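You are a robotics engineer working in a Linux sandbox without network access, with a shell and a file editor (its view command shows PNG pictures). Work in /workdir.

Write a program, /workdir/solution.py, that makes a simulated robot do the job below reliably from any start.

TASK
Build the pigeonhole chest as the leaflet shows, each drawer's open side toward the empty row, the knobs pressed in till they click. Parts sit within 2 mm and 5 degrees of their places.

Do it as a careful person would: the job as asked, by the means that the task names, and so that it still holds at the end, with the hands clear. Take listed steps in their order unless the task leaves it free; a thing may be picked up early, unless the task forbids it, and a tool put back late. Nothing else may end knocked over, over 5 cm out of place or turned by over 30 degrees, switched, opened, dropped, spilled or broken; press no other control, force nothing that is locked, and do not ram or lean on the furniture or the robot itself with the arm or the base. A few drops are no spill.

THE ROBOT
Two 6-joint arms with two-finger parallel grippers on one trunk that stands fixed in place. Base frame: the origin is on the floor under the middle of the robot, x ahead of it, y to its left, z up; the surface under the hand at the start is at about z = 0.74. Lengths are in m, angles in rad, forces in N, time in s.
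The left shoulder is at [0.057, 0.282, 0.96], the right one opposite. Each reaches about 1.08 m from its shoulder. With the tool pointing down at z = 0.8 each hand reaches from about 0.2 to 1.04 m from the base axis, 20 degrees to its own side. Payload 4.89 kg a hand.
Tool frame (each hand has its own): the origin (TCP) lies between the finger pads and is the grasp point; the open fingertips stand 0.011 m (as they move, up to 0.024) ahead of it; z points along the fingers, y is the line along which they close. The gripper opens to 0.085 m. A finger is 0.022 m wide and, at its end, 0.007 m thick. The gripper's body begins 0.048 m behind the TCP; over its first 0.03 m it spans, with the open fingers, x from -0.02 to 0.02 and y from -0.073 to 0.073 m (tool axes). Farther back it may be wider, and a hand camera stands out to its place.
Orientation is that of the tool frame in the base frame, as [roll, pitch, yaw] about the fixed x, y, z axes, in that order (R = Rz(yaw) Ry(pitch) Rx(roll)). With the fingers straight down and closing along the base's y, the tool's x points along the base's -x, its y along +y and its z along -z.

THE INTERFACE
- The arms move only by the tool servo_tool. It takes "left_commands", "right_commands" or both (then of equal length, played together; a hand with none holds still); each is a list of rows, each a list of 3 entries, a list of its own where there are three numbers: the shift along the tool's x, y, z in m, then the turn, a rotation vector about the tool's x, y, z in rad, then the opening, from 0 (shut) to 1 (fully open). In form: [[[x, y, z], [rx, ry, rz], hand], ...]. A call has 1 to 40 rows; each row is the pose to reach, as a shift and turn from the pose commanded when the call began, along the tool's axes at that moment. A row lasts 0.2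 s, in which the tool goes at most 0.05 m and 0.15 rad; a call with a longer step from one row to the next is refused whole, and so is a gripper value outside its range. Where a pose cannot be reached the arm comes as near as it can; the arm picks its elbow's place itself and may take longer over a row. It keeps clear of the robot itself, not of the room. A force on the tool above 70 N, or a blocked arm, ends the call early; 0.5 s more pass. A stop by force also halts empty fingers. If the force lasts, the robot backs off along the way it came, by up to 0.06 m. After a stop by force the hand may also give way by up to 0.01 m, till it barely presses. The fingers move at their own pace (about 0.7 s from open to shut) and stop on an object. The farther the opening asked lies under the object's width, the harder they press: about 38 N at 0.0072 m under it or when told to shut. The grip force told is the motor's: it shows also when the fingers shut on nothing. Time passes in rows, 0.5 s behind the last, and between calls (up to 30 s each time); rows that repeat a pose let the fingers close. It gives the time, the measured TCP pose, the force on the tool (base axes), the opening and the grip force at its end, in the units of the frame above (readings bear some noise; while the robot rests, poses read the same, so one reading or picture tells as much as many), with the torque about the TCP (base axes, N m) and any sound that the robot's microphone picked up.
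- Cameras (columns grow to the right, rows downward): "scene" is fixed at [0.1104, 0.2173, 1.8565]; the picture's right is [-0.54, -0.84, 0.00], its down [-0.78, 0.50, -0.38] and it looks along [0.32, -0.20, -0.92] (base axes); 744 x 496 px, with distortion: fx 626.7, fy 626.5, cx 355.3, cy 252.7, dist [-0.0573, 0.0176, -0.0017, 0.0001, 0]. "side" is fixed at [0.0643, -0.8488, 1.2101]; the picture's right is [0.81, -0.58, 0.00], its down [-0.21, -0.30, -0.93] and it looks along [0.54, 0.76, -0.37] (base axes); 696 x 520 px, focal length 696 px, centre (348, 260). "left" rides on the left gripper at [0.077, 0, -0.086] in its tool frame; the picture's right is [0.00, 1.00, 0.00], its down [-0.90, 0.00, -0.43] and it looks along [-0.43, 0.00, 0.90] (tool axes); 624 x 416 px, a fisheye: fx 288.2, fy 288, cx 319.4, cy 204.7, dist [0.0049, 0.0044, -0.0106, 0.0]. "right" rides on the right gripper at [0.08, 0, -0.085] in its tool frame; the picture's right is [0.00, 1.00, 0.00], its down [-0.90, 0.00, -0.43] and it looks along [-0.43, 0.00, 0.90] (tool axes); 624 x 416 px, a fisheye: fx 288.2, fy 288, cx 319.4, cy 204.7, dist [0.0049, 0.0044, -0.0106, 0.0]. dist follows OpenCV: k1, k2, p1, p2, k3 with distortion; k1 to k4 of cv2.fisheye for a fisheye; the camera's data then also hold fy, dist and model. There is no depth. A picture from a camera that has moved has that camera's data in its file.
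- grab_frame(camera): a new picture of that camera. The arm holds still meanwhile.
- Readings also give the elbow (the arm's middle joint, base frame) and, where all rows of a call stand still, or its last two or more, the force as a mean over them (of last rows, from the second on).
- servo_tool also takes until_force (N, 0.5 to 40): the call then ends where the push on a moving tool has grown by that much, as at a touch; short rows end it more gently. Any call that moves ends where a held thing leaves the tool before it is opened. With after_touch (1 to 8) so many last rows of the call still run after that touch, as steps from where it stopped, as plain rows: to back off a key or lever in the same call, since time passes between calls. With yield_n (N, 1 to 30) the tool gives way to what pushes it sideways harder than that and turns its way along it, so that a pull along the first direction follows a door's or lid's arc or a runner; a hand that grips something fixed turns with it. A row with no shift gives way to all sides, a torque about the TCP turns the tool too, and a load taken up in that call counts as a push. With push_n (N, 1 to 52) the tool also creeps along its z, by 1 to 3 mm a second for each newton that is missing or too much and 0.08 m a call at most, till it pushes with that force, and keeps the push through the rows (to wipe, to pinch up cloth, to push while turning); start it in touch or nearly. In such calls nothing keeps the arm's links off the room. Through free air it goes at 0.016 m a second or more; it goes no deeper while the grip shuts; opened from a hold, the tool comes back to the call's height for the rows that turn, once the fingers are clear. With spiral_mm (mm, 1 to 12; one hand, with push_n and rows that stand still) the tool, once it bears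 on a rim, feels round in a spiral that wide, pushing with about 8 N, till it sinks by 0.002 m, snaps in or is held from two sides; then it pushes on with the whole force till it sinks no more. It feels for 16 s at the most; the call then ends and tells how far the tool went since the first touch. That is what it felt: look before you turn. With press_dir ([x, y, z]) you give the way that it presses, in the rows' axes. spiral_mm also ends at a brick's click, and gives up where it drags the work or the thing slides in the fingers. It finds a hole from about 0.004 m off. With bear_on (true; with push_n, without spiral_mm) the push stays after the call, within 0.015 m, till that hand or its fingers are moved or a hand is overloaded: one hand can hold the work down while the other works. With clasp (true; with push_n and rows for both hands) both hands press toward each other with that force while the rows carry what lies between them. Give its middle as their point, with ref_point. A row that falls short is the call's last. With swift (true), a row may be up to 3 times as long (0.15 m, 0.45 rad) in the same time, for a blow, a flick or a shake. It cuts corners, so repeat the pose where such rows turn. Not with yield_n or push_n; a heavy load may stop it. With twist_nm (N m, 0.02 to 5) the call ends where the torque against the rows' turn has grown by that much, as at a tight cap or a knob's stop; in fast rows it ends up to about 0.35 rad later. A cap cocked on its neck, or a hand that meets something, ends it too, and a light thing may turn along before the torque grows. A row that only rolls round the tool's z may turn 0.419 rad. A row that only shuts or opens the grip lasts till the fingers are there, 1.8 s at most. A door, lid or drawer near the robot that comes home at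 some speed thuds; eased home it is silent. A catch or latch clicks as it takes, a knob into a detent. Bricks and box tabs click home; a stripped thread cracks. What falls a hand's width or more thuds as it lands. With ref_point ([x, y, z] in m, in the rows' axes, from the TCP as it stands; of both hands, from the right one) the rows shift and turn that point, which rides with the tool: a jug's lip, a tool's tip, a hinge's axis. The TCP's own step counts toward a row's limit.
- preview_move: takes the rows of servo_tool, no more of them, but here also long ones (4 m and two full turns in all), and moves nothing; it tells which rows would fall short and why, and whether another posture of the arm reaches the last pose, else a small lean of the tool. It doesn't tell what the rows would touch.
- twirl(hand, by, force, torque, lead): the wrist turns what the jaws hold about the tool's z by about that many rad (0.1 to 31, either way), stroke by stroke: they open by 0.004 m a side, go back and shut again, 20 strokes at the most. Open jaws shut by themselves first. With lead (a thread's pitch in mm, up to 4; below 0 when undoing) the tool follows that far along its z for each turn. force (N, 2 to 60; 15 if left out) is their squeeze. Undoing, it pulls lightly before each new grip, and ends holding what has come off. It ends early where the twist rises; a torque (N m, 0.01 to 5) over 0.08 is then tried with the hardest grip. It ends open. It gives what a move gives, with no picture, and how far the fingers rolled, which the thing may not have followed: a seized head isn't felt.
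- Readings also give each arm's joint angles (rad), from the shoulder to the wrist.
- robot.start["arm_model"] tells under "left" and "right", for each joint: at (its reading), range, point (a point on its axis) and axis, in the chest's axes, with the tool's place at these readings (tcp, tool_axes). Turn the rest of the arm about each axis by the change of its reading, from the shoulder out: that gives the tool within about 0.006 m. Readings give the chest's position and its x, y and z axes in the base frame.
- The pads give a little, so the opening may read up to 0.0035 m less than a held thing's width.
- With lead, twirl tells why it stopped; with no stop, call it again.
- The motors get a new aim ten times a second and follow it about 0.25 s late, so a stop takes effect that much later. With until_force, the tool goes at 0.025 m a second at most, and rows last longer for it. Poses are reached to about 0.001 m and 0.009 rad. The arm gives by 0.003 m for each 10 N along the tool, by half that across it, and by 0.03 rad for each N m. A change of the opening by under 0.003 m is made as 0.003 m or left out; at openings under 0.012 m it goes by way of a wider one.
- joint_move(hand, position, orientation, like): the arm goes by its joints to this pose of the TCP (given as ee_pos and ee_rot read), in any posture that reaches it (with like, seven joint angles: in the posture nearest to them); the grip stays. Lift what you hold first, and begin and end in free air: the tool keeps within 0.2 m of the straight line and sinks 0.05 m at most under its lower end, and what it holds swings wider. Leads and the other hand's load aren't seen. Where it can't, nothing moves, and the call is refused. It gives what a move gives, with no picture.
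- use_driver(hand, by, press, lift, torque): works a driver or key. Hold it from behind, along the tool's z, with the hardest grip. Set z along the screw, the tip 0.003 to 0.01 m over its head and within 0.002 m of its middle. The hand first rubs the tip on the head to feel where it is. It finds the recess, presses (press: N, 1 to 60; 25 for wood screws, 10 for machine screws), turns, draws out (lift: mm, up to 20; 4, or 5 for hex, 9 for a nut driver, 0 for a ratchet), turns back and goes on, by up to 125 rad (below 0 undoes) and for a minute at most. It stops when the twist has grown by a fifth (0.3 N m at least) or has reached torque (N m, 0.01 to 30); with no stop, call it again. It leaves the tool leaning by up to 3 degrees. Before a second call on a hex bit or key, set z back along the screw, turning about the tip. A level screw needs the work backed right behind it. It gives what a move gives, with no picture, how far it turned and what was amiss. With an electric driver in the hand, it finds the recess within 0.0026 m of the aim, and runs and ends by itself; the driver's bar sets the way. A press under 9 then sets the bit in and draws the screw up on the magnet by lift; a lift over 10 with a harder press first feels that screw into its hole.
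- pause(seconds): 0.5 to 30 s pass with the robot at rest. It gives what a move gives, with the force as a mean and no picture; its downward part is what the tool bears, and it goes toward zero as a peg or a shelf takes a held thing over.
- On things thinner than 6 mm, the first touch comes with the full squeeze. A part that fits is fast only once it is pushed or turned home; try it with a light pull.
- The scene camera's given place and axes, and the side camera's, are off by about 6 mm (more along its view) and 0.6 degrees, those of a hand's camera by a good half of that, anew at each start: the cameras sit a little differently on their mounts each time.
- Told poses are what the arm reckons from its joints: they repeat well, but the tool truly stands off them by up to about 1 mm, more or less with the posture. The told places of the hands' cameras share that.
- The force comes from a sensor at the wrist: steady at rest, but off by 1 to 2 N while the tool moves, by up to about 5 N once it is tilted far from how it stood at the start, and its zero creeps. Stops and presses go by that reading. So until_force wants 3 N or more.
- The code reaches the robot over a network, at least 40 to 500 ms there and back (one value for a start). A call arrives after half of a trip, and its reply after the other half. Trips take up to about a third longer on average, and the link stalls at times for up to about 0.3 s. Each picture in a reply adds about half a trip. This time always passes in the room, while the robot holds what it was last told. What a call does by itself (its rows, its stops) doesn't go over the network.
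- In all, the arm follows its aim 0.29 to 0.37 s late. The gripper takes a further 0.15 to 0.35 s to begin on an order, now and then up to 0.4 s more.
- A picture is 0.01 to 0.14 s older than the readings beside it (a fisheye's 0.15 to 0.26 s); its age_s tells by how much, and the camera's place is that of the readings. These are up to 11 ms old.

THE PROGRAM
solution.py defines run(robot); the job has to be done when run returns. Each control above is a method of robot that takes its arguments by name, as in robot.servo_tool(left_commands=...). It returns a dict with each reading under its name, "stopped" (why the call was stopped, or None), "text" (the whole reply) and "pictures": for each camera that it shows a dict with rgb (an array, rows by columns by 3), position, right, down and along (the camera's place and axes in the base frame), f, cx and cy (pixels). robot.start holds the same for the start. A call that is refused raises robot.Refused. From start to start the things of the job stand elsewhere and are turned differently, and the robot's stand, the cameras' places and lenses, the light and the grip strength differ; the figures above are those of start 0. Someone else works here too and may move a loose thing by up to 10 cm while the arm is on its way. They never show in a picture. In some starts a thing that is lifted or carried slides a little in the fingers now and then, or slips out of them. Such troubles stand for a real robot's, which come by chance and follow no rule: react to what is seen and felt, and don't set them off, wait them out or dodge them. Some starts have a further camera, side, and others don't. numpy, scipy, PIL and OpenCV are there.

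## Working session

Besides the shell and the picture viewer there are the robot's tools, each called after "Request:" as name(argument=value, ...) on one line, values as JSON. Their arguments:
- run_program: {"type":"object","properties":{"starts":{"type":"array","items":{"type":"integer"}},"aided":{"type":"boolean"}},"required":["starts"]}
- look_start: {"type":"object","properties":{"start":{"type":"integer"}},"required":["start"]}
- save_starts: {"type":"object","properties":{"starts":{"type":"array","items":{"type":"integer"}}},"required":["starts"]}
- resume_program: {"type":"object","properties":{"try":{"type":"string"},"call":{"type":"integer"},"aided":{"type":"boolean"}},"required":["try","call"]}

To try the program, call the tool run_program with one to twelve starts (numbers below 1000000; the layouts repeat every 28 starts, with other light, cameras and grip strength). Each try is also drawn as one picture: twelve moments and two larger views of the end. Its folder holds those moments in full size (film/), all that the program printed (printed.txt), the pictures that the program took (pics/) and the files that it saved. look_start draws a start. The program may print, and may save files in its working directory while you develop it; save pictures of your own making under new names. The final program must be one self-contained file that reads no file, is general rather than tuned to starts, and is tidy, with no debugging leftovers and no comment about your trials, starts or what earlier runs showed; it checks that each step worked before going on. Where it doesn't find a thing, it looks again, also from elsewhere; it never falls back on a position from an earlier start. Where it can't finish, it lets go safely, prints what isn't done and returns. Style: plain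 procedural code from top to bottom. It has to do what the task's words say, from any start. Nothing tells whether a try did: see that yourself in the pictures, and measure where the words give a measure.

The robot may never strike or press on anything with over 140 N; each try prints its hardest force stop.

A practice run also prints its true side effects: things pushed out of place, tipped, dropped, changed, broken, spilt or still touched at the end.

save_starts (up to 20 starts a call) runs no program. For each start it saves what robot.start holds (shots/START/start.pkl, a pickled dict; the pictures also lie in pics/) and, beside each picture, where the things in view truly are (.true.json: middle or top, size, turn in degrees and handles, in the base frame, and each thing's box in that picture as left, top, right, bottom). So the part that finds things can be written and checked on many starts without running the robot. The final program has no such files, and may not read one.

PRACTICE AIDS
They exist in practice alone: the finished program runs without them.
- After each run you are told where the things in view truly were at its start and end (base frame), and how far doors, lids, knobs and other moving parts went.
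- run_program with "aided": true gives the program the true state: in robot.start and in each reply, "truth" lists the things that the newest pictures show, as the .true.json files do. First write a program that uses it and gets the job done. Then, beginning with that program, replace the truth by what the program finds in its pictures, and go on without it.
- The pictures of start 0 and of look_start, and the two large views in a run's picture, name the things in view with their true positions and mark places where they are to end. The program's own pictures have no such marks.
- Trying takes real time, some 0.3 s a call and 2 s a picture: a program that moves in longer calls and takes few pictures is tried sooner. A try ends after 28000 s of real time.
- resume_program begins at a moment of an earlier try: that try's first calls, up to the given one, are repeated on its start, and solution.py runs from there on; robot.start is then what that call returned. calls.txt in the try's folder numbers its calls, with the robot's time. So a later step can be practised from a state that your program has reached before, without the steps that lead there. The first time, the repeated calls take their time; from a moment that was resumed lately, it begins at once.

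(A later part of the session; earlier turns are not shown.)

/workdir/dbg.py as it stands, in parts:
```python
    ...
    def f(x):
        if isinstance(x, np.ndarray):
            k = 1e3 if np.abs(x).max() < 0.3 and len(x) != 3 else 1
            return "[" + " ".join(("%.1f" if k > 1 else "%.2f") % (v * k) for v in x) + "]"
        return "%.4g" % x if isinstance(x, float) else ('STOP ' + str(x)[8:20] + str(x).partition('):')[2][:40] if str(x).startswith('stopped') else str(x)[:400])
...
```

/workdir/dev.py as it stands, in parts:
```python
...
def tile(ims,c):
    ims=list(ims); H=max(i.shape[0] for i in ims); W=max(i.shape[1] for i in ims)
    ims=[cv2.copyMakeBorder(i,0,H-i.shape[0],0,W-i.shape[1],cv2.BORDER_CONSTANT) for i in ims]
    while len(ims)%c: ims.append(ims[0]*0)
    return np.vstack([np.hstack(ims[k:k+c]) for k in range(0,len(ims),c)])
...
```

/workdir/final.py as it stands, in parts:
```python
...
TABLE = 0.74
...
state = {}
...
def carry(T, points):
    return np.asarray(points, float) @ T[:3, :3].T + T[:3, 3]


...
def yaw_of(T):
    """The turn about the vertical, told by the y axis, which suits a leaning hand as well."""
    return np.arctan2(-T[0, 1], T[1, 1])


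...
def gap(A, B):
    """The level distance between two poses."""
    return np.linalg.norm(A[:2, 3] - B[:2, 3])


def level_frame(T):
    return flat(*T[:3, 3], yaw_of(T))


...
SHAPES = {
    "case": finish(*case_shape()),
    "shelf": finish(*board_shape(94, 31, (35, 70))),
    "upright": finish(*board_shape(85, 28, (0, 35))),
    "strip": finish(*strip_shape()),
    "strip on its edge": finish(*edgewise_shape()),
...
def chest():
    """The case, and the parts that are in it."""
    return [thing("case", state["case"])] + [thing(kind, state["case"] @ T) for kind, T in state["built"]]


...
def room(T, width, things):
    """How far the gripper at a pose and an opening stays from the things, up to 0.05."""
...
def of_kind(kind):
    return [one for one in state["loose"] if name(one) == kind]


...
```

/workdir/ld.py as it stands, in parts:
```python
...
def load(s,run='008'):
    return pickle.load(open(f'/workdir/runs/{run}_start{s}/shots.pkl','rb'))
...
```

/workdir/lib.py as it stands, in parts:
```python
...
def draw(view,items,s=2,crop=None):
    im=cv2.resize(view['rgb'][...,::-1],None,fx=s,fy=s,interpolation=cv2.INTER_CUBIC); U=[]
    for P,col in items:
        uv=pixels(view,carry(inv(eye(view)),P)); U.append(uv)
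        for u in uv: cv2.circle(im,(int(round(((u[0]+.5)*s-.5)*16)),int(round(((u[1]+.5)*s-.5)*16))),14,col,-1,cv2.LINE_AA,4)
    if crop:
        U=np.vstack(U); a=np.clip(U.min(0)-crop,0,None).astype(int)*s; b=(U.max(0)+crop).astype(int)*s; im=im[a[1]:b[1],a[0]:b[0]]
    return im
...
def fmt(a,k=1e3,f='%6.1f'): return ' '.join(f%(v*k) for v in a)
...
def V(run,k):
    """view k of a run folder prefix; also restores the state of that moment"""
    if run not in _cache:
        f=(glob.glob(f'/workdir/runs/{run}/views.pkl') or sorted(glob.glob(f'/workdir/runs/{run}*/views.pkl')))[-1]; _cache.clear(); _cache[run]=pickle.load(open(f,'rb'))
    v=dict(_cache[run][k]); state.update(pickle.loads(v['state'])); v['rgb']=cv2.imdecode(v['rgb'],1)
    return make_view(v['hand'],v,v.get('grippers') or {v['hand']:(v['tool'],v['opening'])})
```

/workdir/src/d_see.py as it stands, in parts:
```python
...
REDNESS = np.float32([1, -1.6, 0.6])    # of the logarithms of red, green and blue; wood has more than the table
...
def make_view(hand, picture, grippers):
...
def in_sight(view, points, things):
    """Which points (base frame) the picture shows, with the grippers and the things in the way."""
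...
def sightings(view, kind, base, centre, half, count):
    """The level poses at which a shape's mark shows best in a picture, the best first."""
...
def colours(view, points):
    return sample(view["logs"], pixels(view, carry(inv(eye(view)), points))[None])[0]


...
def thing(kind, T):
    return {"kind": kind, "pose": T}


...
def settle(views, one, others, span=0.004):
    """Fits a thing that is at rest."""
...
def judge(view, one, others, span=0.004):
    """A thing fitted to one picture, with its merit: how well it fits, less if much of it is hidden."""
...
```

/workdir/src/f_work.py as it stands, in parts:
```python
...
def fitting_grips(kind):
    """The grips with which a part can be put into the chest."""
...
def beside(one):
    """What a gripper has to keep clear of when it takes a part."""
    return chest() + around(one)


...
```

```bash
cd /workdir && sed -n '/^1506 v182/,$p' runs/035_start174/log.txt | grep -E "stock|PLAN|reloc|MISHAP|hover|on top|SOUND" | cut -c1-170; cat > t40.py <<'E'
from lib import *
for run,k in (('035_start168',45),('022_start140',30),('024_start0',30)):
    v=V(run,k); print(run,[(o['kind'],fmt(o['pose'][:3,3]),round(np.degrees(yaw_of(o['pose'])),1),round(o.get('quality',0),2)) for o in state['fixed']])
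    one=max(of_kind('upright'),key=lambda o:o['pose'][0,3])
    for g in fitting_grips('upright'):
        T=level_frame(one['pose'])@g['tool']; print('  ',['%s %.1f'%(o['kind'],1000*room(T,g['opening'],[o])) for o in beside(one) if room(T,g['opening'],[o])<0.012])
v=V('035_start168',45); v2=V('035_start168',41)
e=[o for o in state['fixed'] if o['kind']=='easel']
ims=[draw(x,[(carry(e[0]['pose'],SHAPES['easel']['edges'][:,:3]),(0,255,0))],s=1) for x in (v,v2,V('035_start168',7),V('035_start168',8),V('035_start168',16),V('035_start168',17))]
cv2.imwrite('v/a.png',tile(ims,3))
E
python t40.py
```

```text
1506 v182 stock knob 3 0.96(655,141) 0.87(453,478)
1506 v182 PLAN knob left [0.45 0.48 0.75 0.00 0.00 -2.65] [-0.01 0.00 0.02 2.85 -0.00 1.32]
1512 v183 hover knob 0.5 0.8868 1 [0.7 0.1 -0.2 -0.0 3.2 30.5]
1568 v189 SOUND ['heard: snap']
1575 v189 relocate knob left [0.65 0.14 0.75 0.00 0.27 0.22] [0.01 0.01 0.02 2.06 2.06 -0.31] [0.84 0.33 0.75 0.00 0.00 -1.05]
1587 v190 hover knob 0.5434 0.706 1 [0.7 0.4 -0.5 -19.7 -260.6 -77.7]
1615 v191 stock knob 2 0.96(836,329) 0.84(801,283)
1615 v191 PLAN knob left [0.80 0.28 0.75 0.29 0.14 -2.12] [-0.01 0.00 0.02 2.85 -0.00 1.32]
1622 v192 hover knob 0.5435 0.898 1 [0.1 0.5 0.0 -15.9 1.4 3.5]
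1679 v198 SOUND ['heard: snap']
1686 v198 PLAN knob left [0.84 0.33 0.75 0.13 0.25 -0.98] [-0.01 0.00 0.02 2.85 -0.00 1.32]
1693 v199 hover knob 0.5564 0.9068 1 [0.9 0.2 -0.9 8.7 -262.5 -36.9]
1752 v205 SOUND ['heard: snap']
035_start168 [('easel', ' 689.0  253.5  740.0', np.float64(0.6), 0.4), ('block', ' 458.5  319.6  740.0', np.float64(90.4), 1.0), ('rack', ' 618.5  320.6  740.0', np.float64(-89.6), 0)]
   ['easel 2.2']
   ['easel 2.2']
   ['easel 2.2']
   ['easel 2.3']
   ['easel 2.3']
   ['easel 2.2']
   ['easel 2.1', 'rack 11.8']
   ['easel 2.1', 'rack 11.8']
   ['easel 2.1', 'rack 11.8']
   ['easel 2.1', 'rack 11.8']
022_start140 [('easel', ' 733.0   19.4  740.2', np.float64(-1.2), 0.59), ('block', ' 459.7  320.0  739.9', np.float64(89.8), 1.0), ('rack', ' 619.7  319.6  740.0', np.float64(-90.2), 0)]
   ['upright 8.1']
   ['upright 8.1']
   ['upright 5.5']
   ['upright 5.5']
   ['upright 5.5']
   ['upright 5.5']
   ['rack 11.3', 'upright 2.0']
   ['rack 11.3', 'upright 2.0']
   ['rack 11.3', 'upright 2.0']
   ['rack 11.3', 'upright 2.0']
024_start0 [('easel', ' 732.9   12.8  740.2', np.float64(-1.3), 0.64), ('block', ' 459.2  320.2  740.0', np.float64(90.0), 1.0), ('rack', ' 619.2  320.3  740.0', np.float64(-90.0), 0)]
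   ['upright 8.1']
   ['upright 8.1']
   ['upright 5.5']
   ['upright 5.5']
   ['upright 5.5']
   ['upright 5.5']
   ['rack 11.2', 'upright 2.0']
   ['rack 11.2', 'upright 1.9']
   ['rack 11.2', 'upright 1.9']
   ['rack 11.2', 'upright 2.0']
```

View /workdir/v/a.png

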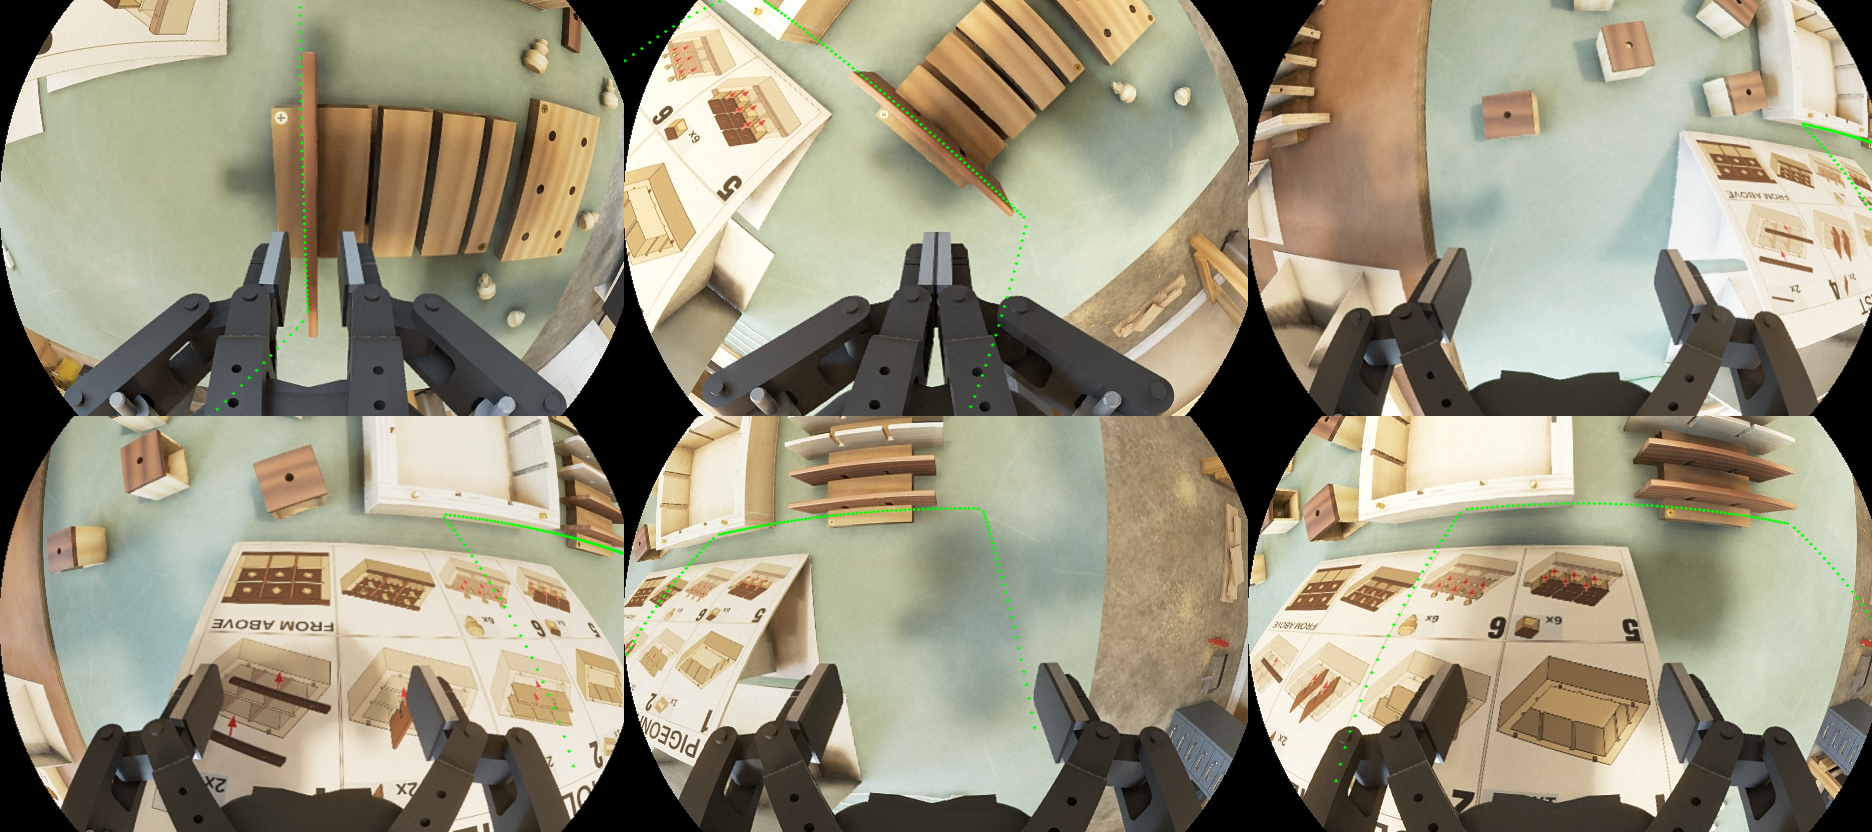

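```bash
cd /workdir && cat > t41.py <<'E'
from lib import *
import os,sys
out={}
for d in sorted(glob.glob('runs/02[123]_start*')+glob.glob('runs/035_start*')):
    run=os.path.basename(d); vs=pickle.load(open(d+'/views.pkl','rb'))
    st=[pickle.loads(v['state']) for v in vs[:40]]
    k=next(i for i,s in enumerate(st) if s['fixed'])
    e=[o for o in st[k]['fixed'] if o['kind']=='easel']; s=int(run.split('start')[1])
    print('L%02d'%(s%28),run,k,'case',fmt(st[k]['case'][:2,3]),*([fmt(e[0]['pose'][:2,3]),'%.1f'%np.degrees(yaw_of(e[0]['pose'])),'q%.2f'%e[0]['quality']] if e else ['NONE']))
    out[run]=vs[:k+1]
pickle.dump(out,open('surveys.pkl','wb'))
E
python t41.py | sort
```

```text
L00 022_start140 18 case  595.3   59.3  733.0   19.4 -1.2 q0.59
L00 035_start168 18 case  595.6   58.9  689.0  253.5 0.6 q0.40
L01 022_start141 18 case  675.2  -50.1  841.0  -48.7 0.0 q0.83
L01 035_start169 18 case  674.1  -50.9  840.2  -48.9 0.1 q0.86
L02 022_start142 18 case  524.8   49.8  673.5   19.7 -2.0 q0.32
L02 035_start170 18 case  524.7   50.3  672.2   30.9 -1.7 q0.38
L03 022_start143 18 case  676.1  -49.1  842.6  -46.7 -0.1 q0.66
L03 035_start171 18 case  675.9  -49.7  842.7  -56.4 -0.2 q0.78
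L04 022_start144 18 case  601.3  -26.4  741.0  -56.1 0.2 q0.40
L04 035_start172 18 case  600.9  -26.7  740.1  -47.7 0.0 q0.63
L05 022_start145 18 case  567.5   58.1  714.3   80.5 -3.3 q0.42
L05 035_start173 18 case  568.3   58.7  713.6   82.0 -3.9 q0.49
L06 022_start146 18 case  575.0    0.1  739.8  -17.4 -0.4 q0.49
L06 035_start174 18 case  575.1    1.1  739.0  -15.7 -1.2 q0.48
L07 022_start147 18 case  732.8   57.5  887.4  108.3 -0.2 q0.79
L07 035_start175 18 case  733.6   57.3  888.5  108.6 -0.3 q0.73
L08 022_start148 18 case  583.4   92.5  741.0   98.6 -0.1 q0.58
L09 021_start121 18 case  691.1  -80.6  832.7 -114.4 0.2 q0.54
L09 022_start149 18 case  690.8  -81.2  832.8 -112.1 0.1 q0.76
L10 022_start150 18 case  676.3   70.0  839.9   72.4 0.5 q0.65
L11 022_start151 18 case  709.7  -19.1  840.8   -2.3 0.0 q0.76
L12 023_start152 18 case  694.9  -11.5  841.2   -2.2 0.1 q0.66
L13 023_start153 18 case  675.3  -49.3  841.6  -46.9 0.0 q0.85
L14 021_start126 18 case  515.4 -105.1  684.6 -124.6 -0.2 q0.57
L14 023_start154 18 case  515.5 -105.7  683.7 -124.9 -0.5 q0.58
L15 021_start127 18 case  524.4  -50.1  670.9  -37.2 -3.1 q0.28
L15 023_start155 18 case  524.9  -49.4  669.0  -38.3 -3.0 q0.56
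L16 023_start156 18 case  634.0   68.7  770.1   47.3 -1.0 q0.54
L17 023_start157 18 case  602.3   78.7  739.7   99.9 0.0 q0.65
L18 021_start130 18 case  503.9  -10.7  684.0  -71.1 2.2 q0.35
L18 023_start158 18 case  503.5  -10.5  683.6  -81.8 1.5 q0.58
L19 021_start131 18 case  670.0  -59.0  792.0  -55.2 -0.4 q0.58
L19 023_start159 18 case  670.1  -60.5  791.1  -54.8 -0.1 q0.74
L20 021_start132 18 case  659.7  -55.8  841.8  -48.1 0.1 q0.59
L20 023_start160 18 case  660.1  -55.4  841.3  -47.7 0.2 q0.72
L21 023_start161 18 case  760.1   35.5  892.1    2.0 -0.0 q0.73
L22 021_start134 18 case  574.6    0.2  741.7   -4.3 -0.7 q0.52
L22 023_start162 18 case  575.2   -0.1  741.6    2.6 -0.1 q0.77
L23 021_start135 18 case  554.1   15.1  740.8    3.4 -0.2 q0.68
L23 023_start163 18 case  555.6   15.1  743.1    4.0 -0.5 q0.60
L24 021_start136 18 case  699.1 -136.6  839.1 -102.5 -0.3 q0.72
L24 035_start164 18 case  699.2 -135.9  838.9 -101.2 -0.3 q0.70
L25 021_start137 18 case  578.9   28.8  741.4    2.8 0.0 q0.73
L25 035_start165 18 case  579.0   27.8  740.7   -1.6 0.1 q0.44
L26 021_start138 18 case  629.5  -39.6  780.6  -43.2 -0.8 q0.67
L26 035_start166 18 case  630.2  -39.5  781.6  -44.3 -0.5 q0.62
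L27 021_start139 18 case  616.2   -4.6  790.4   12.9 0.4 q0.55
L27 035_start167 18 case  616.7   -4.6  790.5    8.8 0.3 q0.88
```

```bash
cd /workdir && cat > t42.py <<'E'
from lib import *
S=pickle.load(open('surveys.pkl','rb'))
def load(run):
    vs=S[run]; out=[]
    state.update(pickle.loads(vs[-1]['state']))
    for k in (1,5,6,7,8,10,14,15,16,17):
        v=dict(vs[k]); v['rgb']=cv2.imdecode(v['rgb'],1); out.append(make_view(v['hand'],v,v['grippers']))
    return out
FACE=np.array([(0.156*t,y,0.252*t+0.004) for t in (0.05,0.2,0.35,0.5) for y in np.linspace(-0.2,0.2,15)])
def cover(views,one):
    P=carry(one['pose'],FACE); r=[]
    for v in views:
        s=in_sight(v,P,chest()); r.append((colours(v,P)@REDNESS-v['table_red'])[s])
    r=np.concatenate(r); return (r>0.05).mean() if len(r) else 0
if __name__=='__main__':
  for run in sorted(S)[int(sys.argv[1])::2]:
    views=load(run); t=time.time(); old=[o for o in state['fixed'] if o['kind']=='easel'][0]
    centre=state['case'][:3,3]+(0.2,0,0)
    c=[judge(v,thing('easel',T),chest()) for v in views for T in sightings(v,'easel',TABLE,centre,0.2,3)]
    c=[settle(views,o,chest()) for o in c if o['merit']>0.25]
    for o in c: o['cover']=cover(views,o)
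    c.sort(key=lambda o:-o['quality']*o['cover']**2); keep=[]
    for o in c:
        if all(gap(o['pose'],k['pose'])>0.03 for k in keep): keep.append(o)
    print(run,'%.0fs'%(time.time()-t),len(c),'old(%.0f,%.0f)'%tuple(1000*old['pose'][:2,3]),' '.join('q%.2f c%.2f(%.0f,%.0f,%.0f)'%(o['quality'],o['cover'],*1000*o['pose'][:2,3],np.degrees(yaw_of(o['pose']))) for o in keep[:4]),flush=True)
E
python t42.py 0 > o1.txt 2>&1 & python t42.py 1 > o2.txt 2>&1; wait; sort o1.txt o2.txt
```

```text
021_start121 5s 13 old(833,-114) q0.54 c1.00(833,-114,0) q0.42 c0.81(832,-12,0) q0.30 c0.64(831,91,1) q0.19 c0.71(748,46,0)
021_start126 5s 15 old(685,-125) q0.61 c0.88(685,-125,-0) q0.47 c0.86(684,-194,-0) q0.49 c0.78(685,-67,-0) q0.46 c0.80(684,-238,-0)
021_start127 5s 13 old(671,-37) q0.37 c1.00(670,-37,-4) q0.29 c0.84(676,71,-4) q0.31 c0.64(594,102,1) q0.19 c0.65(643,69,-2)
021_start130 5s 20 old(684,-71) q0.37 c1.00(684,-77,2) q0.33 c0.90(682,-20,2) q0.28 c0.85(688,-160,2) q0.29 c0.84(681,23,2)
021_start131 5s 15 old(792,-55) q0.58 c1.00(792,-55,-0) q0.51 c0.95(792,-23,-0) q0.39 c0.86(793,47,-0) q0.11 c0.94(841,50,-15)
021_start132 5s 22 old(842,-48) q0.59 c1.00(842,-56,0) q0.55 c0.90(842,7,0) q0.49 c0.93(842,-138,0) q0.52 c0.85(842,45,0)
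021_start134 6s 24 old(742,-4) q0.52 c1.00(742,-4,-1) q0.45 c0.95(742,32,-1) q0.42 c0.87(741,-77,-1) q0.40 c0.88(743,72,-1)
021_start135 5s 20 old(741,3) q0.68 c1.00(741,4,-0) q0.56 c0.86(741,73,-0) q0.53 c0.80(741,104,-0) q0.41 c0.69(741,163,0)
021_start136 5s 20 old(839,-102) q0.75 c0.99(839,-102,-0) q0.57 c0.93(839,-154,-0) q0.60 c0.87(840,-26,-0) q0.43 c0.75(840,62,-0)
021_start137 5s 11 old(741,3) q0.73 c1.00(741,3,0) q0.57 c0.90(742,-78,0) q0.53 c0.86(742,-112,0) q0.40 c0.64(740,206,0)
021_start138 5s 16 old(781,-43) q0.67 c1.00(781,-43,-1) q0.46 c0.77(783,111,-1) q0.24 c0.65(698,102,-0) q0.27 c0.58(738,102,-1)
021_start139 6s 24 old(790,13) q0.56 c1.00(790,13,0) q0.50 c0.88(790,84,0) q0.45 c0.87(791,-64,0) q0.41 c0.82(791,-97,1)
022_start140 5s 15 old(733,19) q0.59 c1.00(733,20,-1) q0.30 c0.68(647,195,-0) q0.31 c0.60(687,164,-1) q0.36 c0.53(687,233,-1)
022_start141 5s 22 old(841,-49) q0.83 c1.00(841,-49,0) q0.70 c0.90(841,-116,0) q0.64 c0.87(841,37,-0) q0.63 c0.79(841,-159,0)
022_start142 5s 16 old(674,20) q0.33 c1.00(674,20,-2) q0.22 c0.90(671,-64,-2) q0.29 c0.65(599,196,-1) q0.12 c1.00(882,27,-16)
022_start143 6s 24 old(843,-47) q0.66 c1.00(843,-47,-0) q0.54 c0.86(842,-137,-0) q0.51 c0.86(843,46,-0) q0.41 c0.77(843,101,-0)
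022_start144 5s 11 old(741,-56) q0.42 c1.00(741,-47,0) q0.37 c0.60(687,108,-1) q0.13 c0.98(761,-90,7) q0.13 c0.99(772,-28,-1)
022_start145 5s 17 old(714,81) q0.42 c1.00(714,80,-3) q0.30 c0.89(710,6,-3) q0.27 c0.85(720,182,-3) q0.28 c0.71(724,250,-4)
022_start146 5s 15 old(740,-17) q0.49 c1.00(740,-17,-0) q0.44 c0.92(740,32,-0) q0.41 c0.86(739,-107,-0) q0.39 c0.87(741,76,-1)
022_start147 5s 17 old(887,108) q0.79 c0.95(887,108,-0) q0.30 c0.68(840,207,0) q0.29 c0.61(840,243,0) q0.21 c0.66(795,197,-0)
022_start148 5s 17 old(741,99) q0.60 c1.00(741,99,-0) q0.50 c0.88(741,15,-0) q0.45 c0.80(741,204,-0) q0.36 c0.80(741,-81,-0)
022_start149 5s 15 old(833,-112) q0.80 c1.00(833,-112,0) q0.64 c0.89(833,-56,0) q0.26 c0.71(749,44,1) q0.29 c0.58(782,62,-0)
022_start150 6s 23 old(840,72) q0.66 c1.00(840,72,1) q0.53 c0.92(841,-2,1) q0.50 c0.91(841,-34,1) q0.55 c0.83(839,171,1)
022_start151 5s 17 old(841,-2) q0.82 c1.00(841,-2,0) q0.64 c0.93(841,59,0) q0.56 c0.87(841,97,0) q0.12 c0.95(888,102,-14)
023_start152 5s 17 old(841,-2) q0.67 c0.99(841,-3,0) q0.51 c0.89(841,74,-0) q0.33 c0.65(747,145,0) q0.10 c0.96(884,9,-1)
023_start153 5s 24 old(842,-47) q0.86 c0.99(842,-47,0) q0.74 c0.90(842,5,-0) q0.70 c0.87(842,-138,0) q0.68 c0.87(842,47,-0)
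023_start154 5s 20 old(684,-125) q0.60 c1.00(684,-134,-1) q0.52 c0.89(684,-73,-1) q0.52 c0.86(683,-237,-0) q0.13 c0.98(897,-135,-1)
023_start155 5s 19 old(669,-38) q0.61 c1.00(669,-38,-3) q0.32 c0.77(676,101,-3) q0.25 c0.72(596,93,-1) q0.09 c0.94(724,65,-17)
023_start156 4s 16 old(770,47) q0.57 c1.00(770,56,-1) q0.33 c0.80(773,156,-1) q0.25 c0.70(698,196,1) q0.34 c0.59(684,289,0)
023_start157 4s 15 old(740,100) q0.67 c1.00(740,100,0) q0.38 c0.60(688,253,-0) q0.27 c0.68(646,272,0) q0.13 c0.93(768,41,1)
023_start158 5s 26 old(684,-82) q0.58 c1.00(684,-82,1) q0.50 c0.89(682,-18,1) q0.49 c0.86(686,-152,2) q0.47 c0.81(686,-184,2)
023_start159 5s 17 old(791,-55) q0.77 c1.00(791,-55,-0) q0.59 c0.91(791,4,-0) q0.46 c0.81(792,58,-0) q0.12 c0.91(820,-120,-0)
023_start160 5s 21 old(841,-48) q0.72 c1.00(841,-48,0) q0.70 c0.91(841,4,0) q0.66 c0.87(841,46,0) q0.53 c0.87(842,-159,0)
023_start161 4s 11 old(892,2) q0.78 c1.00(892,2,-0) q0.47 c0.84(892,95,-0) q0.37 c0.74(892,150,-0) q0.11 c0.87(938,119,-14)
023_start162 5s 22 old(742,3) q0.79 c1.00(742,-4,-0) q0.66 c0.86(741,-78,-0) q0.64 c0.87(742,72,-0) q0.63 c0.83(741,-108,0)
023_start163 5s 20 old(743,4) q0.60 c1.00(743,4,-0) q0.46 c0.84(744,94,-1) q0.44 c0.72(742,-159,-0) q0.36 c0.74(742,151,1)
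035_start164 5s 22 old(839,-101) q0.74 c1.00(839,-101,-0) q0.56 c0.93(839,-173,-0) q0.58 c0.89(839,-26,-0) q0.50 c0.83(840,5,-0)
035_start165 5s 15 old(741,-2) q0.45 c1.00(741,-1,0) q0.32 c0.91(741,-78,0) q0.29 c0.87(741,-112,0) q0.27 c0.69(740,169,-0)
035_start166 5s 15 old(782,-44) q0.62 c0.99(782,-44,-1) q0.42 c0.76(783,113,-1) q0.41 c0.65(783,165,-0) q0.13 c0.98(814,-18,-2)
035_start167 5s 23 old(791,9) q0.90 c0.99(791,9,0) q0.78 c0.89(790,67,0) q0.75 c0.86(790,108,0) q0.69 c0.84(791,-65,0)
035_start168 4s 12 old(689,254) q0.41 c0.99(734,20,-1) q0.14 c0.98(763,-11,-1) q0.30 c0.60(645,242,-0) q0.12 c0.94(907,150,-12)
035_start169 5s 20 old(840,-49) q0.86 c1.00(840,-49,0) q0.75 c0.88(840,22,0) q0.71 c0.83(840,53,-0) q0.61 c0.78(840,99,0)
035_start170 5s 13 old(672,31) q0.38 c1.00(672,31,-2) q0.37 c0.88(669,-82,-1) q0.15 c0.95(910,148,-14) q0.33 c0.50(639,237,-0)
035_start171 6s 22 old(843,-56) q0.80 c1.00(843,-54,-0) q0.69 c0.91(842,-117,-0) q0.62 c0.87(843,44,-0) q0.55 c0.75(842,-229,-0)
035_start172 5s 14 old(740,-48) q0.64 c1.00(740,-55,0) q0.49 c0.85(740,46,0) q0.21 c0.85(600,103,-1) q0.35 c0.63(689,95,-0)
035_start173 5s 18 old(714,82) q0.50 c0.99(714,82,-4) q0.40 c0.91(717,128,-4) q0.40 c0.84(720,179,-4) q0.30 c0.84(706,-27,-4)
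035_start174 6s 19 old(739,-16) q0.49 c1.00(739,-15,-1) q0.45 c0.91(740,35,-1) q0.43 c0.85(741,78,-1) q0.36 c0.75(742,129,-1)
035_start175 5s 16 old(888,109) q0.74 c1.00(888,109,-0) q0.24 c0.73(839,203,-1) q0.23 c0.71(842,250,0) q0.09 c0.98(935,107,-12)
```

```bash
cd /workdir && cat t42.py && cat src/e_scene.py
```

```text
from lib import *
S=pickle.load(open('surveys.pkl','rb'))
def load(run):
    vs=S[run]; out=[]
    state.update(pickle.loads(vs[-1]['state']))
    for k in (1,5,6,7,8,10,14,15,16,17):
        v=dict(vs[k]); v['rgb']=cv2.imdecode(v['rgb'],1); out.append(make_view(v['hand'],v,v['grippers']))
    return out
FACE=np.array([(0.156*t,y,0.252*t+0.004) for t in (0.05,0.2,0.35,0.5) for y in np.linspace(-0.2,0.2,15)])
def cover(views,one):
    P=carry(one['pose'],FACE); r=[]
    for v in views:
        s=in_sight(v,P,chest()); r.append((colours(v,P)@REDNESS-v['table_red'])[s])
    r=np.concatenate(r); return (r>0.05).mean() if len(r) else 0
if __name__=='__main__':
  for run in sorted(S)[int(sys.argv[1])::2]:
    views=load(run); t=time.time(); old=[o for o in state['fixed'] if o['kind']=='easel'][0]
    centre=state['case'][:3,3]+(0.2,0,0)
    c=[judge(v,thing('easel',T),chest()) for v in views for T in sightings(v,'easel',TABLE,centre,0.2,3)]
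    c=[settle(views,o,chest()) for o in c if o['merit']>0.25]
    for o in c: o['cover']=cover(views,o)
    c.sort(key=lambda o:-o['quality']*o['cover']**2); keep=[]
    for o in c:
        if all(gap(o['pose'],k['pose'])>0.03 for k in keep): keep.append(o)
    print(run,'%.0fs'%(time.time()-t),len(c),'old(%.0f,%.0f)'%tuple(1000*old['pose'][:2,3]),' '.join('q%.2f c%.2f(%.0f,%.0f,%.0f)'%(o['quality'],o['cover'],*1000*o['pose'][:2,3],np.degrees(yaw_of(o['pose']))) for o in keep[:4]),flush=True)


# ---------------------------------------------------------------- what is known of the room

def chest():
    """The case, and the parts that are in it."""
    return [thing("case", state["case"])] + [thing(kind, state["case"] @ T) for kind, T in state["built"]]


def around(but=None):
    """All that is known to be beside the chest."""
    return [one for one in state["fixed"] + state["loose"] if one is not but]


def forget(one):
    state["loose"] = [other for other in state["loose"] if other is not one]


@lru_cache(maxsize=200)
def gripper_points(millimetres):
    points = []
    for low, high in gripper_boxes(millimetres / 1000):
        axes = [np.linspace(a, b, int((b - a) / 0.006) + 2) for a, b in zip(low, high)]
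        grid = np.stack(np.meshgrid(*axes), -1).reshape(-1, 3)
        points.append(grid[(np.isclose(grid, low) | np.isclose(grid, high)).sum(1) > 1])
    return np.vstack(points)


def room(T, width, things):
    """How far the gripper at a pose and an opening stays from the things, up to 0.05."""
    points, least = carry(T, gripper_points(round(1000 * width))), 0.05
    for one in things:
        shape, own = SHAPES[one["kind"]], carry(inv(one["pose"]), points)
        corners = shape["boxes"].reshape(-1, 3)
        near = own[depth_in(np.array([[corners.min(0), corners.max(0)]]), own) > -least]
        if len(near):
            edges = carry(inv(T) @ one["pose"], shape["edges"][:, :3])
            least = min(least, -depth_in(shape["boxes"], near).max(), -depth_in(gripper_boxes(width), edges).max())
    return least


def lowest(T, width):
    return carry(T, gripper_points(round(1000 * width)))[:, 2].min()


# ---------------------------------------------------------------- getting about and looking

SAFE_HEIGHT = 0.925
PARK = {"left": tool((0.42, 0.57, 1.08), 0.3), "right": tool((0.42, -0.57, 1.08), -0.3)}
PARKED = {hand: arm_balls(hand, PARK[hand]) for hand in HANDS}


def other_hand(hand):
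    return HANDS[hand == "left"]


def passes(hand, T, things):
    """Whether an arm that holds a knob at a pose stays well clear of the table and the things."""
    balls, width = arm_balls(hand, T)[:49], state["load"]["width"]
    free = min((-depth_in(SHAPES[one["kind"]]["boxes"], carry(inv(one["pose"]), balls[:, :3])) - balls[:, 3]).min()
               for one in things)
    return free > 0.02 and lowest(T, width) > TABLE + 0.05 and room(T, width, things) > 0.035


def kept_low(hand, way):
    """The poses, lowered toward what lies under them: a knob that falls from low down does not bounce far."""
    things, drops = chest() + around(), np.zeros(len(way))
    for k, T in enumerate(way):
        while passes(hand, raised(T, -drops[k] - 0.02), things):
            drops[k] += 0.02
    return [raised(T, -drop) for T, drop in zip(way, minimum_filter1d(drops, 3))]


def route(hand, goal):
    """Poses that lead to a goal over everything on the table and round the easel."""
    start = state["aim"][hand]
    if np.abs(twist(inv(start) @ goal)[3:]).max() < 0.1 and gap(start, goal) < 0.012:
        return [goal]
    ends = [within_reach(hand, raised(T, max(SAFE_HEIGHT - T[2, 3], 0))) for T in (start, goal)]
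    for easel in [one for one in state["fixed"] if one["kind"] == "easel"]:
        if min(room(T, FULL_OPENING, [easel]) for T in line(hand, *ends)) < 0.03:
            front = easel["pose"][0, 3] - 0.05
            ends[1:1] = [pose((min(front - T[0, 3], 0), 0, 0)) @ T for T in ends]
    way = [ends[0]] + [within_reach(hand, T) for A, B in zip(ends, ends[1:]) for T in line(hand, A, B)]
    if state["load"] and state["load"]["hand"] == hand and state["to do"][0][0] == "knob":
        way = kept_low(hand, way)
    return way + [goal]


def fly(hand, goal):
    """Goes to a pose unless the other arm is in the way. Returns why it did not get there, or None."""
    way, other = route(hand, goal), arm_balls(other_hand(hand), state["aim"][other_hand(hand)])
    if min(apart(hand, T, other) for T in way) < min(0.015, apart(hand, state["aim"][hand], other) - 0.005):
        note("NO WAY", hand, twist(state["aim"][hand]), twist(goal))
        return "the other arm is in the way"
    return move(hand, *way, rest=2)


def park(hand):
    return fly(hand, PARK[hand]) if gap(state["aim"][hand], PARK[hand]) > 0.02 else None


def travel(hand, goal):
    """Parks the other hand and goes to a pose. Returns why it did not get there, or None."""
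    if park(other_hand(hand)):
        park(hand)
        park(other_hand(hand))
    return fly(hand, goal)


def look(hand):
    picture = state["robot"].grab_frame(camera=hand)["pictures"][hand]
    return make_view(hand, picture, {h: (measured(h), float(reading(h, "grip_width"))) for h in HANDS})


def look_at(hand, place, height, yaw=None, lean=0.0):
    """A picture from so high over a place, which then shows above the fingers."""
    place = np.array(place[:3], float)
    T = tool((0, 0, 0), heading(hand, place) if yaw is None else yaw, lean)
    ray = T[:3, :3] @ (-np.sin(0.19), 0, np.cos(0.19))
    T[:3, 3] = place + ray * height / ray[2] - T[:3, :3] @ state["mount"][hand][:3, 3]
    T = within_reach(hand, T)
    while room(T, state["grip"][hand], state["fixed"]) < 0.02 or lowest(T, state["grip"][hand]) < 0.85:
        T = within_reach(hand, raised(T, 0.01))
    travel(hand, T)
    return look(hand)


def nearer_hand(place):
    return "left" if place[1] > 0 else "right"


def levelled(T, like=None):
    """A pose flat on the table; of the two half turns, the one nearer to another pose."""
    yaw = yaw_of(T) if like is None else yaw_of(like) + wrap(2 * (yaw_of(T) - yaw_of(like))) / 2
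    return flat(T[0, 3], T[1, 3], TABLE, yaw)


LOOSELY = (0.02, 0.02, 0.01, 0.03, 0.03, 0.05)


def spot_case(view, guess):
    """The case as one picture shows it, even through a camera that sits askew, and how sure that is."""
    T, _ = fit([view], [thing("case", guess)], [], (0.016, 0.016, 0.012, 0, 0, 0), LOOSELY)
    return fit([view], [thing("case", T)], [], np.zeros(6), LOOSELY)


def quarter_turns(poses):
    return [T @ flat(0, 0, 0, yaw) for T in poses for yaw in (0, np.pi / 2)]


def calibrate(hand):
    """Finds the case, and from four pictures of it how the camera really sits on the hand."""
    for centre in ((0.62, 0.0), (0.52, 0.1), (0.72, -0.1), (0.62, 0.0)):
        view = look_at(hand, (*centre, TABLE), 0.5, 0.0, -0.2)
        spots = [spot_case(view, T) for T in quarter_turns(sightings(view, "case", TABLE, centre, 0.25, 4))]
        case, quality = max(spots + [(None, 0.0)], key=lambda spot: spot[1])
        if quality < 0.5:
            continue
        case = levelled(case)
        views = [look_at(hand, raised(case, 0.076)[:3, 3], height, heading(hand, case[:3, 3]) + yaw, lean)
                 for yaw, lean, height in ((0, 0.2, 0.28), (1.5, 0, 0.22), (0, -0.4, 0.23), (-1.5, 0, 0.22))]
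        spots = [spot_case(view, case) for view in views]
        if min(quality for _, quality in spots) < 0.5:
            continue
        corners = np.array([(x, y, 0.076) for x in (-0.1, 0.1) for y in (-0.1, 0.1)])
        seen = [carry(inv(eye(view)) @ T, corners) for view, (T, _) in zip(views, spots)]
        spread = np.array([0.006] * 3 + [0.01] * 3 + [0.02, 0.02, 0.05])

        def posed(x, view):
            return inv(view["told"] @ pose(x[:3], x[3:6])) @ case @ flat(x[6], x[7], 0, x[8])

        def misses(x):
            expected = np.array([carry(posed(x, view), corners) for view in views])
            return np.r_[np.ravel(expected - seen) / 5e-4, x / spread]

        x = least_squares(misses, np.zeros(9), x_scale=spread, loss="soft_l1").x
        if np.abs(misses(x)[:-9]).max() > 6:
            continue
        state["mount_error"][hand] = pose(x[:3], x[3:6])
        state["case"] = case @ flat(x[6], x[7], 0, x[8])
        x, _ = polish([(view, outline(view, chest(), [])) for view in views], posed, x, spread, (3, 2, 2))
        state["mount_error"][hand] = pose(x[:3], x[3:6])
        return views
    raise GiveUp("the case was not found")


CLOSELY = (0.005, 0.005, 0.001, 0.003, 0.003, 0.03)


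def see_case(view, in_the_way=()):
    """The case's pose as this very picture has it, or None if it is no longer near where it was."""
    T, quality = fit([view], chest(), around() + list(in_the_way), (0.004, 0.004, 0, 0, 0, 0.03), CLOSELY)
    note("case", quality, twist(inv(state["case"]) @ T))
    return T if quality > 0.42 else None


def find_case(hand):
    """Looks at the case from above and finds it anew if it has been moved. Returns the picture and the case in it."""
    last = state["case"]
    for yaw, height in ((0, 0.24), (1.2, 0.3), (-1.2, 0.36)):
        view = look_at(hand, raised(last, 0.076)[:3, 3], height, heading(hand, last[:3, 3]) + yaw)
        fits = [fit([view], chest(), around(), (0.004, 0.004, 0, 0, 0, 0.03), CLOSELY)]
        for T in quarter_turns(sightings(view, "case", TABLE, last[:3, 3], 0.15, 5)) if fits[0][1] < 0.65 else ():
            state["case"] = levelled(T, last)
            fits.append(fit([view], chest(), [], (0.006, 0.006, 0, 0, 0, 0.03), CLOSELY))
        T, quality = max(fits, key=lambda f: f[1])
        note("find case", quality, twist(inv(last) @ T))
        state["case"] = levelled(T) if quality > 0.5 else last
        if quality > 0.5:
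            return view, T
    raise GiveUp("the case was lost from sight")


def find_boards(views):
    """The block, the rack beside it and the boards that stand in the rack, if the pictures show them."""
    best = (0.45, [])
    for block, side, view in product(search(views, "block", chest() + around(), count=2)[:1], (0, np.pi), views):
        rack = levelled(block["pose"]) @ flat(0, 0, 0, side) @ pose((0, 0.16, 0))
        boards = [thing(kind, rack @ T) for kind, T in zip(("shelf", "shelf", "upright", "upright"), RACK_SLOTS)]
        T, quality = fit([view], boards, chest() + [block], (0.015, 0.015, 0, 0, 0, 0.03), RESTING)
        quality *= min(len(outline(view, boards, chest())) / len(outline(view, boards, [], whole=True)) / 0.7, 1)
        if quality > best[0] and gap(eye(view), rack) < 0.3:
            shift = T @ inv(boards[0]["pose"])
            best = (quality, [block, thing("rack", rack)] + [thing(one["kind"], shift @ one["pose"]) for one in boards])
    return best[1]


def find_table(views):
    """The edges of the table top, as half planes."""
    bare = False
    for view in views:
        red, seen, points = from_above(view, view["red"], TABLE, (0.6, 0.0), 0.75, 0.005)
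        near = np.linalg.norm(points[..., :2] - eye(view)[:2, 3], axis=2) < 0.35
        bare = bare | (near & (seen > 0) & (np.abs(cv2.medianBlur(red, 3) - view["table_red"]) < 0.04))
    _, labels = cv2.connectedComponents(cv2.medianBlur(bare.astype(np.uint8), 7))
    sizes = np.bincount(labels.ravel())[1:]
    return ConvexHull(points[np.isin(labels, 1 + np.nonzero(sizes > 0.1 * sizes.max())[0])][:, :2]).equations


def inside_table(points):
    """How far points lie within the edges of the table."""
    return -(points[:, :2] @ state["table"][:, :2].T + state["table"][:, 2]).max(1)


def overview(hand, yaw=0.0):
    """Four pictures that cover a hand's half of the table."""
    (x, y), side = state["case"][:2, 3], 1 if hand == "left" else -1
    return [look_at(hand, (x + dx, y / 2 + side * dy, TABLE), height, side * yaw, -0.2)
            for dx, dy, height in ((-0.13, 0.08, 0.36), (-0.1, 0.36, 0.38), (0.14, 0.38, 0.38), (0.14, 0.13, 0.32))]


NUMBER = {"shelf": 2, "upright": 2, "strip": 2, "drawer": 6, "knob": 6}
BOARDS, SCATTERED = ("shelf", "upright"), ("drawer", "strip", "knob")
TRIED = {"drawer": 12, "knob": 25, "knob on its head": 10}    # how many sightings in a picture are looked into


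def of_kind(kind):
    return [one for one in state["loose"] if name(one) == kind]


def shapes_of(kind):
    return [shape for shape in SHAPES if shape.split()[0] == kind]


def still_wanted(kind):
    return NUMBER[kind] - sum(built == kind for built, _ in state["built"])


def unaccounted(kind):
    """Whether a part of a kind is neither in the chest nor surely seen elsewhere."""
    return sum(one.get("merit", 1) > 0.55 for one in of_kind(kind)) < still_wanted(kind)


def take_stock(views, kinds=SCATTERED, fallen=True):
    """Brings the list of loose parts up to date with new pictures."""
    for kind in kinds:
        others = chest() + [one for one in around() if name(one) != kind]
        if kind in BOARDS:
            slots = [state["fixed"][-1]["pose"] @ T for T in RACK_SLOTS]
            found = [judge(view, thing(kind, T), others) for view in views for T in slots]
        else:
            found = [one for shape in (shapes_of(kind) if fallen else [kind])
                     for one in search(views, shape, others, count=TRIED.get(shape, 6))
                     if inside_table(one["pose"][None, :3, 3])[0] > -0.05]
        for one in of_kind(kind):
            again = [judge(view, one, chest() + around(one)) for view in views if gap(eye(view), one["pose"]) < 0.24]
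            found += [seen for seen in again if seen["showing"] > 0.7] or [one]
            forget(one)
        if still_wanted(kind): note("stock", kind, still_wanted(kind), *["%.2f%s(%.0f,%.0f)" % (f["merit"], f["kind"].partition("its")[2], *1000 * f["pose"][:2, 3]) for f in distinct(found)[:still_wanted(kind) + 2]])
        state["loose"] += distinct(found)[:still_wanted(kind)]


def survey():
    """Looks the table over with both hands and notes all that is on it."""
    views = []
    for hand in HANDS[::-1]:
        views += calibrate(hand)[:1] + overview(hand)
    state["table"] = np.vstack([find_table(views), (1, 0, -state["case"][0, 3] - 0.36)])
    easels = search(views, "easel", chest(), state["case"][:3, 3] + (0.2, 0, 0), 0.2, 2)
    easels = [settle(views, one, chest()) for one in easels]
    state["fixed"] = sorted(easels, key=lambda one: -one["quality"])[:1]
    for yaw in (1.2, -1.2, 0.0):
        found = find_boards(views)
        if found:
            state["fixed"] += found[:2]
            state["loose"] += found[2:]
            return take_stock(views, fallen=False)
        views = overview("left", yaw) + overview("right", yaw)
    raise GiveUp("the boards were not found")


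def look_on_top(kind):
    """Searches the tops of the chest, the block and the rack for a part that has fallen there."""
    for base in [one for one in chest() + state["fixed"] if one["kind"] in TOPS]:
        place = np.r_[base["pose"][:2, 3], TOPS[base["kind"]]]
        hand, others = nearer_hand(place), chest() + [one for one in around() if name(one) != kind]
        views = [look_at(hand, place, 0.22, heading(hand, place) + yaw) for yaw in (-0.8, 0.8)]
        found = [settle(views, one, others) for shape in shapes_of(kind)
                 for one in search(views, shape, others, place, 0.11, 8, place[2])]
        for one in found:
            singly = np.mean([judge(view, one, others, 0.001)["merit"] for view in views])
            one["merit"] = 0.15 + (one["quality"] + singly) / 2
        note("on top", base["kind"], *["%.2f%s(%.0f,%.0f)" % (f["merit"], f["kind"].partition("its")[2], *1000 * f["pose"][:2, 3]) for f in found])
        found = [one for one in found if one["merit"] > (0.56 if base["kind"] == "case" else 0.44)
                 and distance_to([base], one["pose"][None, :3, 3])[0] < 0 and overlap(one, others) < 0.004]
        parts = distinct(of_kind(kind) + found)[:still_wanted(kind)]
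        state["loose"] = [one for one in state["loose"] if name(one) != kind] + parts
        if not unaccounted(kind):
            return


def look_again(kind, place, turn_number):
    """New pictures, from other sides each time: of a place, and of everything while a part is unaccounted for."""
    yaw = (0.0, 1.2, -1.2, 0.6, -0.6)[turn_number % 5]
    hand = nearer_hand(state["case"][:3, 3] if place is None else place)
    kinds = [kind] + [other for other in SCATTERED if other != kind]
    views = [find_case(hand)[0]]
    if place is not None:
        views += [look_at(hand, place, 0.28, heading(hand, place) + yaw + more) for more in (-0.7, 0.7)]
    take_stock(views, kinds)
    if turn_number % 3 == 2 or unaccounted(kind):
        take_stock(overview("left", yaw) + overview("right", yaw), kinds)
    if kind in SCATTERED and unaccounted(kind):
        look_on_top(kind)


def openness(view, drawer):
    """How much the side of a drawer that faces the camera looks hollow: dark between two bright wall edges."""
    y = 0.0245 * np.sign((inv(drawer["pose"]) @ eye(view))[1, 3])

    def brightness(xs, zs):
        points = carry(drawer["pose"], [(x / 1000, y, z / 1000) for x in xs for z in zs])
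        return colours(view, points).mean(1)[in_sight(view, points, chest() + around(drawer))]

    walls, middle = brightness((-25, 25), range(34, 55, 2)), brightness(range(-20, 21, 4), range(44, 57, 2))
    if len(walls) < 8 or len(middle) < 30:
        return None
    return np.median(walls) - np.median(middle) + brightness(range(-25, 26, 2), range(34, 57, 2)).std()


def face_drawer(drawer):
    """Looks at a drawer's sides and turns its pose so that the open one is toward its -y."""
    hand, scores = nearer_hand(drawer["pose"][:3, 3]), {}
    place = raised(drawer["pose"], 0.05)[:3, 3]
    ahead = heading(hand, place)
    for side in sorted((1, -1), key=lambda s: abs(wrap(yaw_of(drawer["pose"]) + s * np.pi / 2 - ahead))):
        facing = wrap(yaw_of(drawer["pose"]) + side * np.pi / 2 - ahead)
        outward = abs(facing) < 2.0
        view = look_at(hand, place, 0.16, ahead + facing + np.pi * (not outward), 0.5 if outward else -0.9)
        seen = settle([view], drawer, chest() + around(drawer), 0.006)
        if seen["quality"] < 0.5 or abs(wrap(yaw_of(seen["pose"]) - yaw_of(drawer["pose"]))) > 0.5:
            raise Mishap("the drawer is not as it was seen before")
        drawer["pose"] = seen["pose"]
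        score = openness(view, drawer)
        note("openness", side, outward, seen["quality"], score)
        scores[side] = 0.45 if score is None else score
        if abs(scores[side] - 0.45) > 0.2:
            break
    if sum(side * (score - 0.45) for side, score in scores.items()) < 0:
        drawer["pose"] = drawer["pose"] @ flat(0, 0, 0, np.pi)
    drawer["faced"] = True
```

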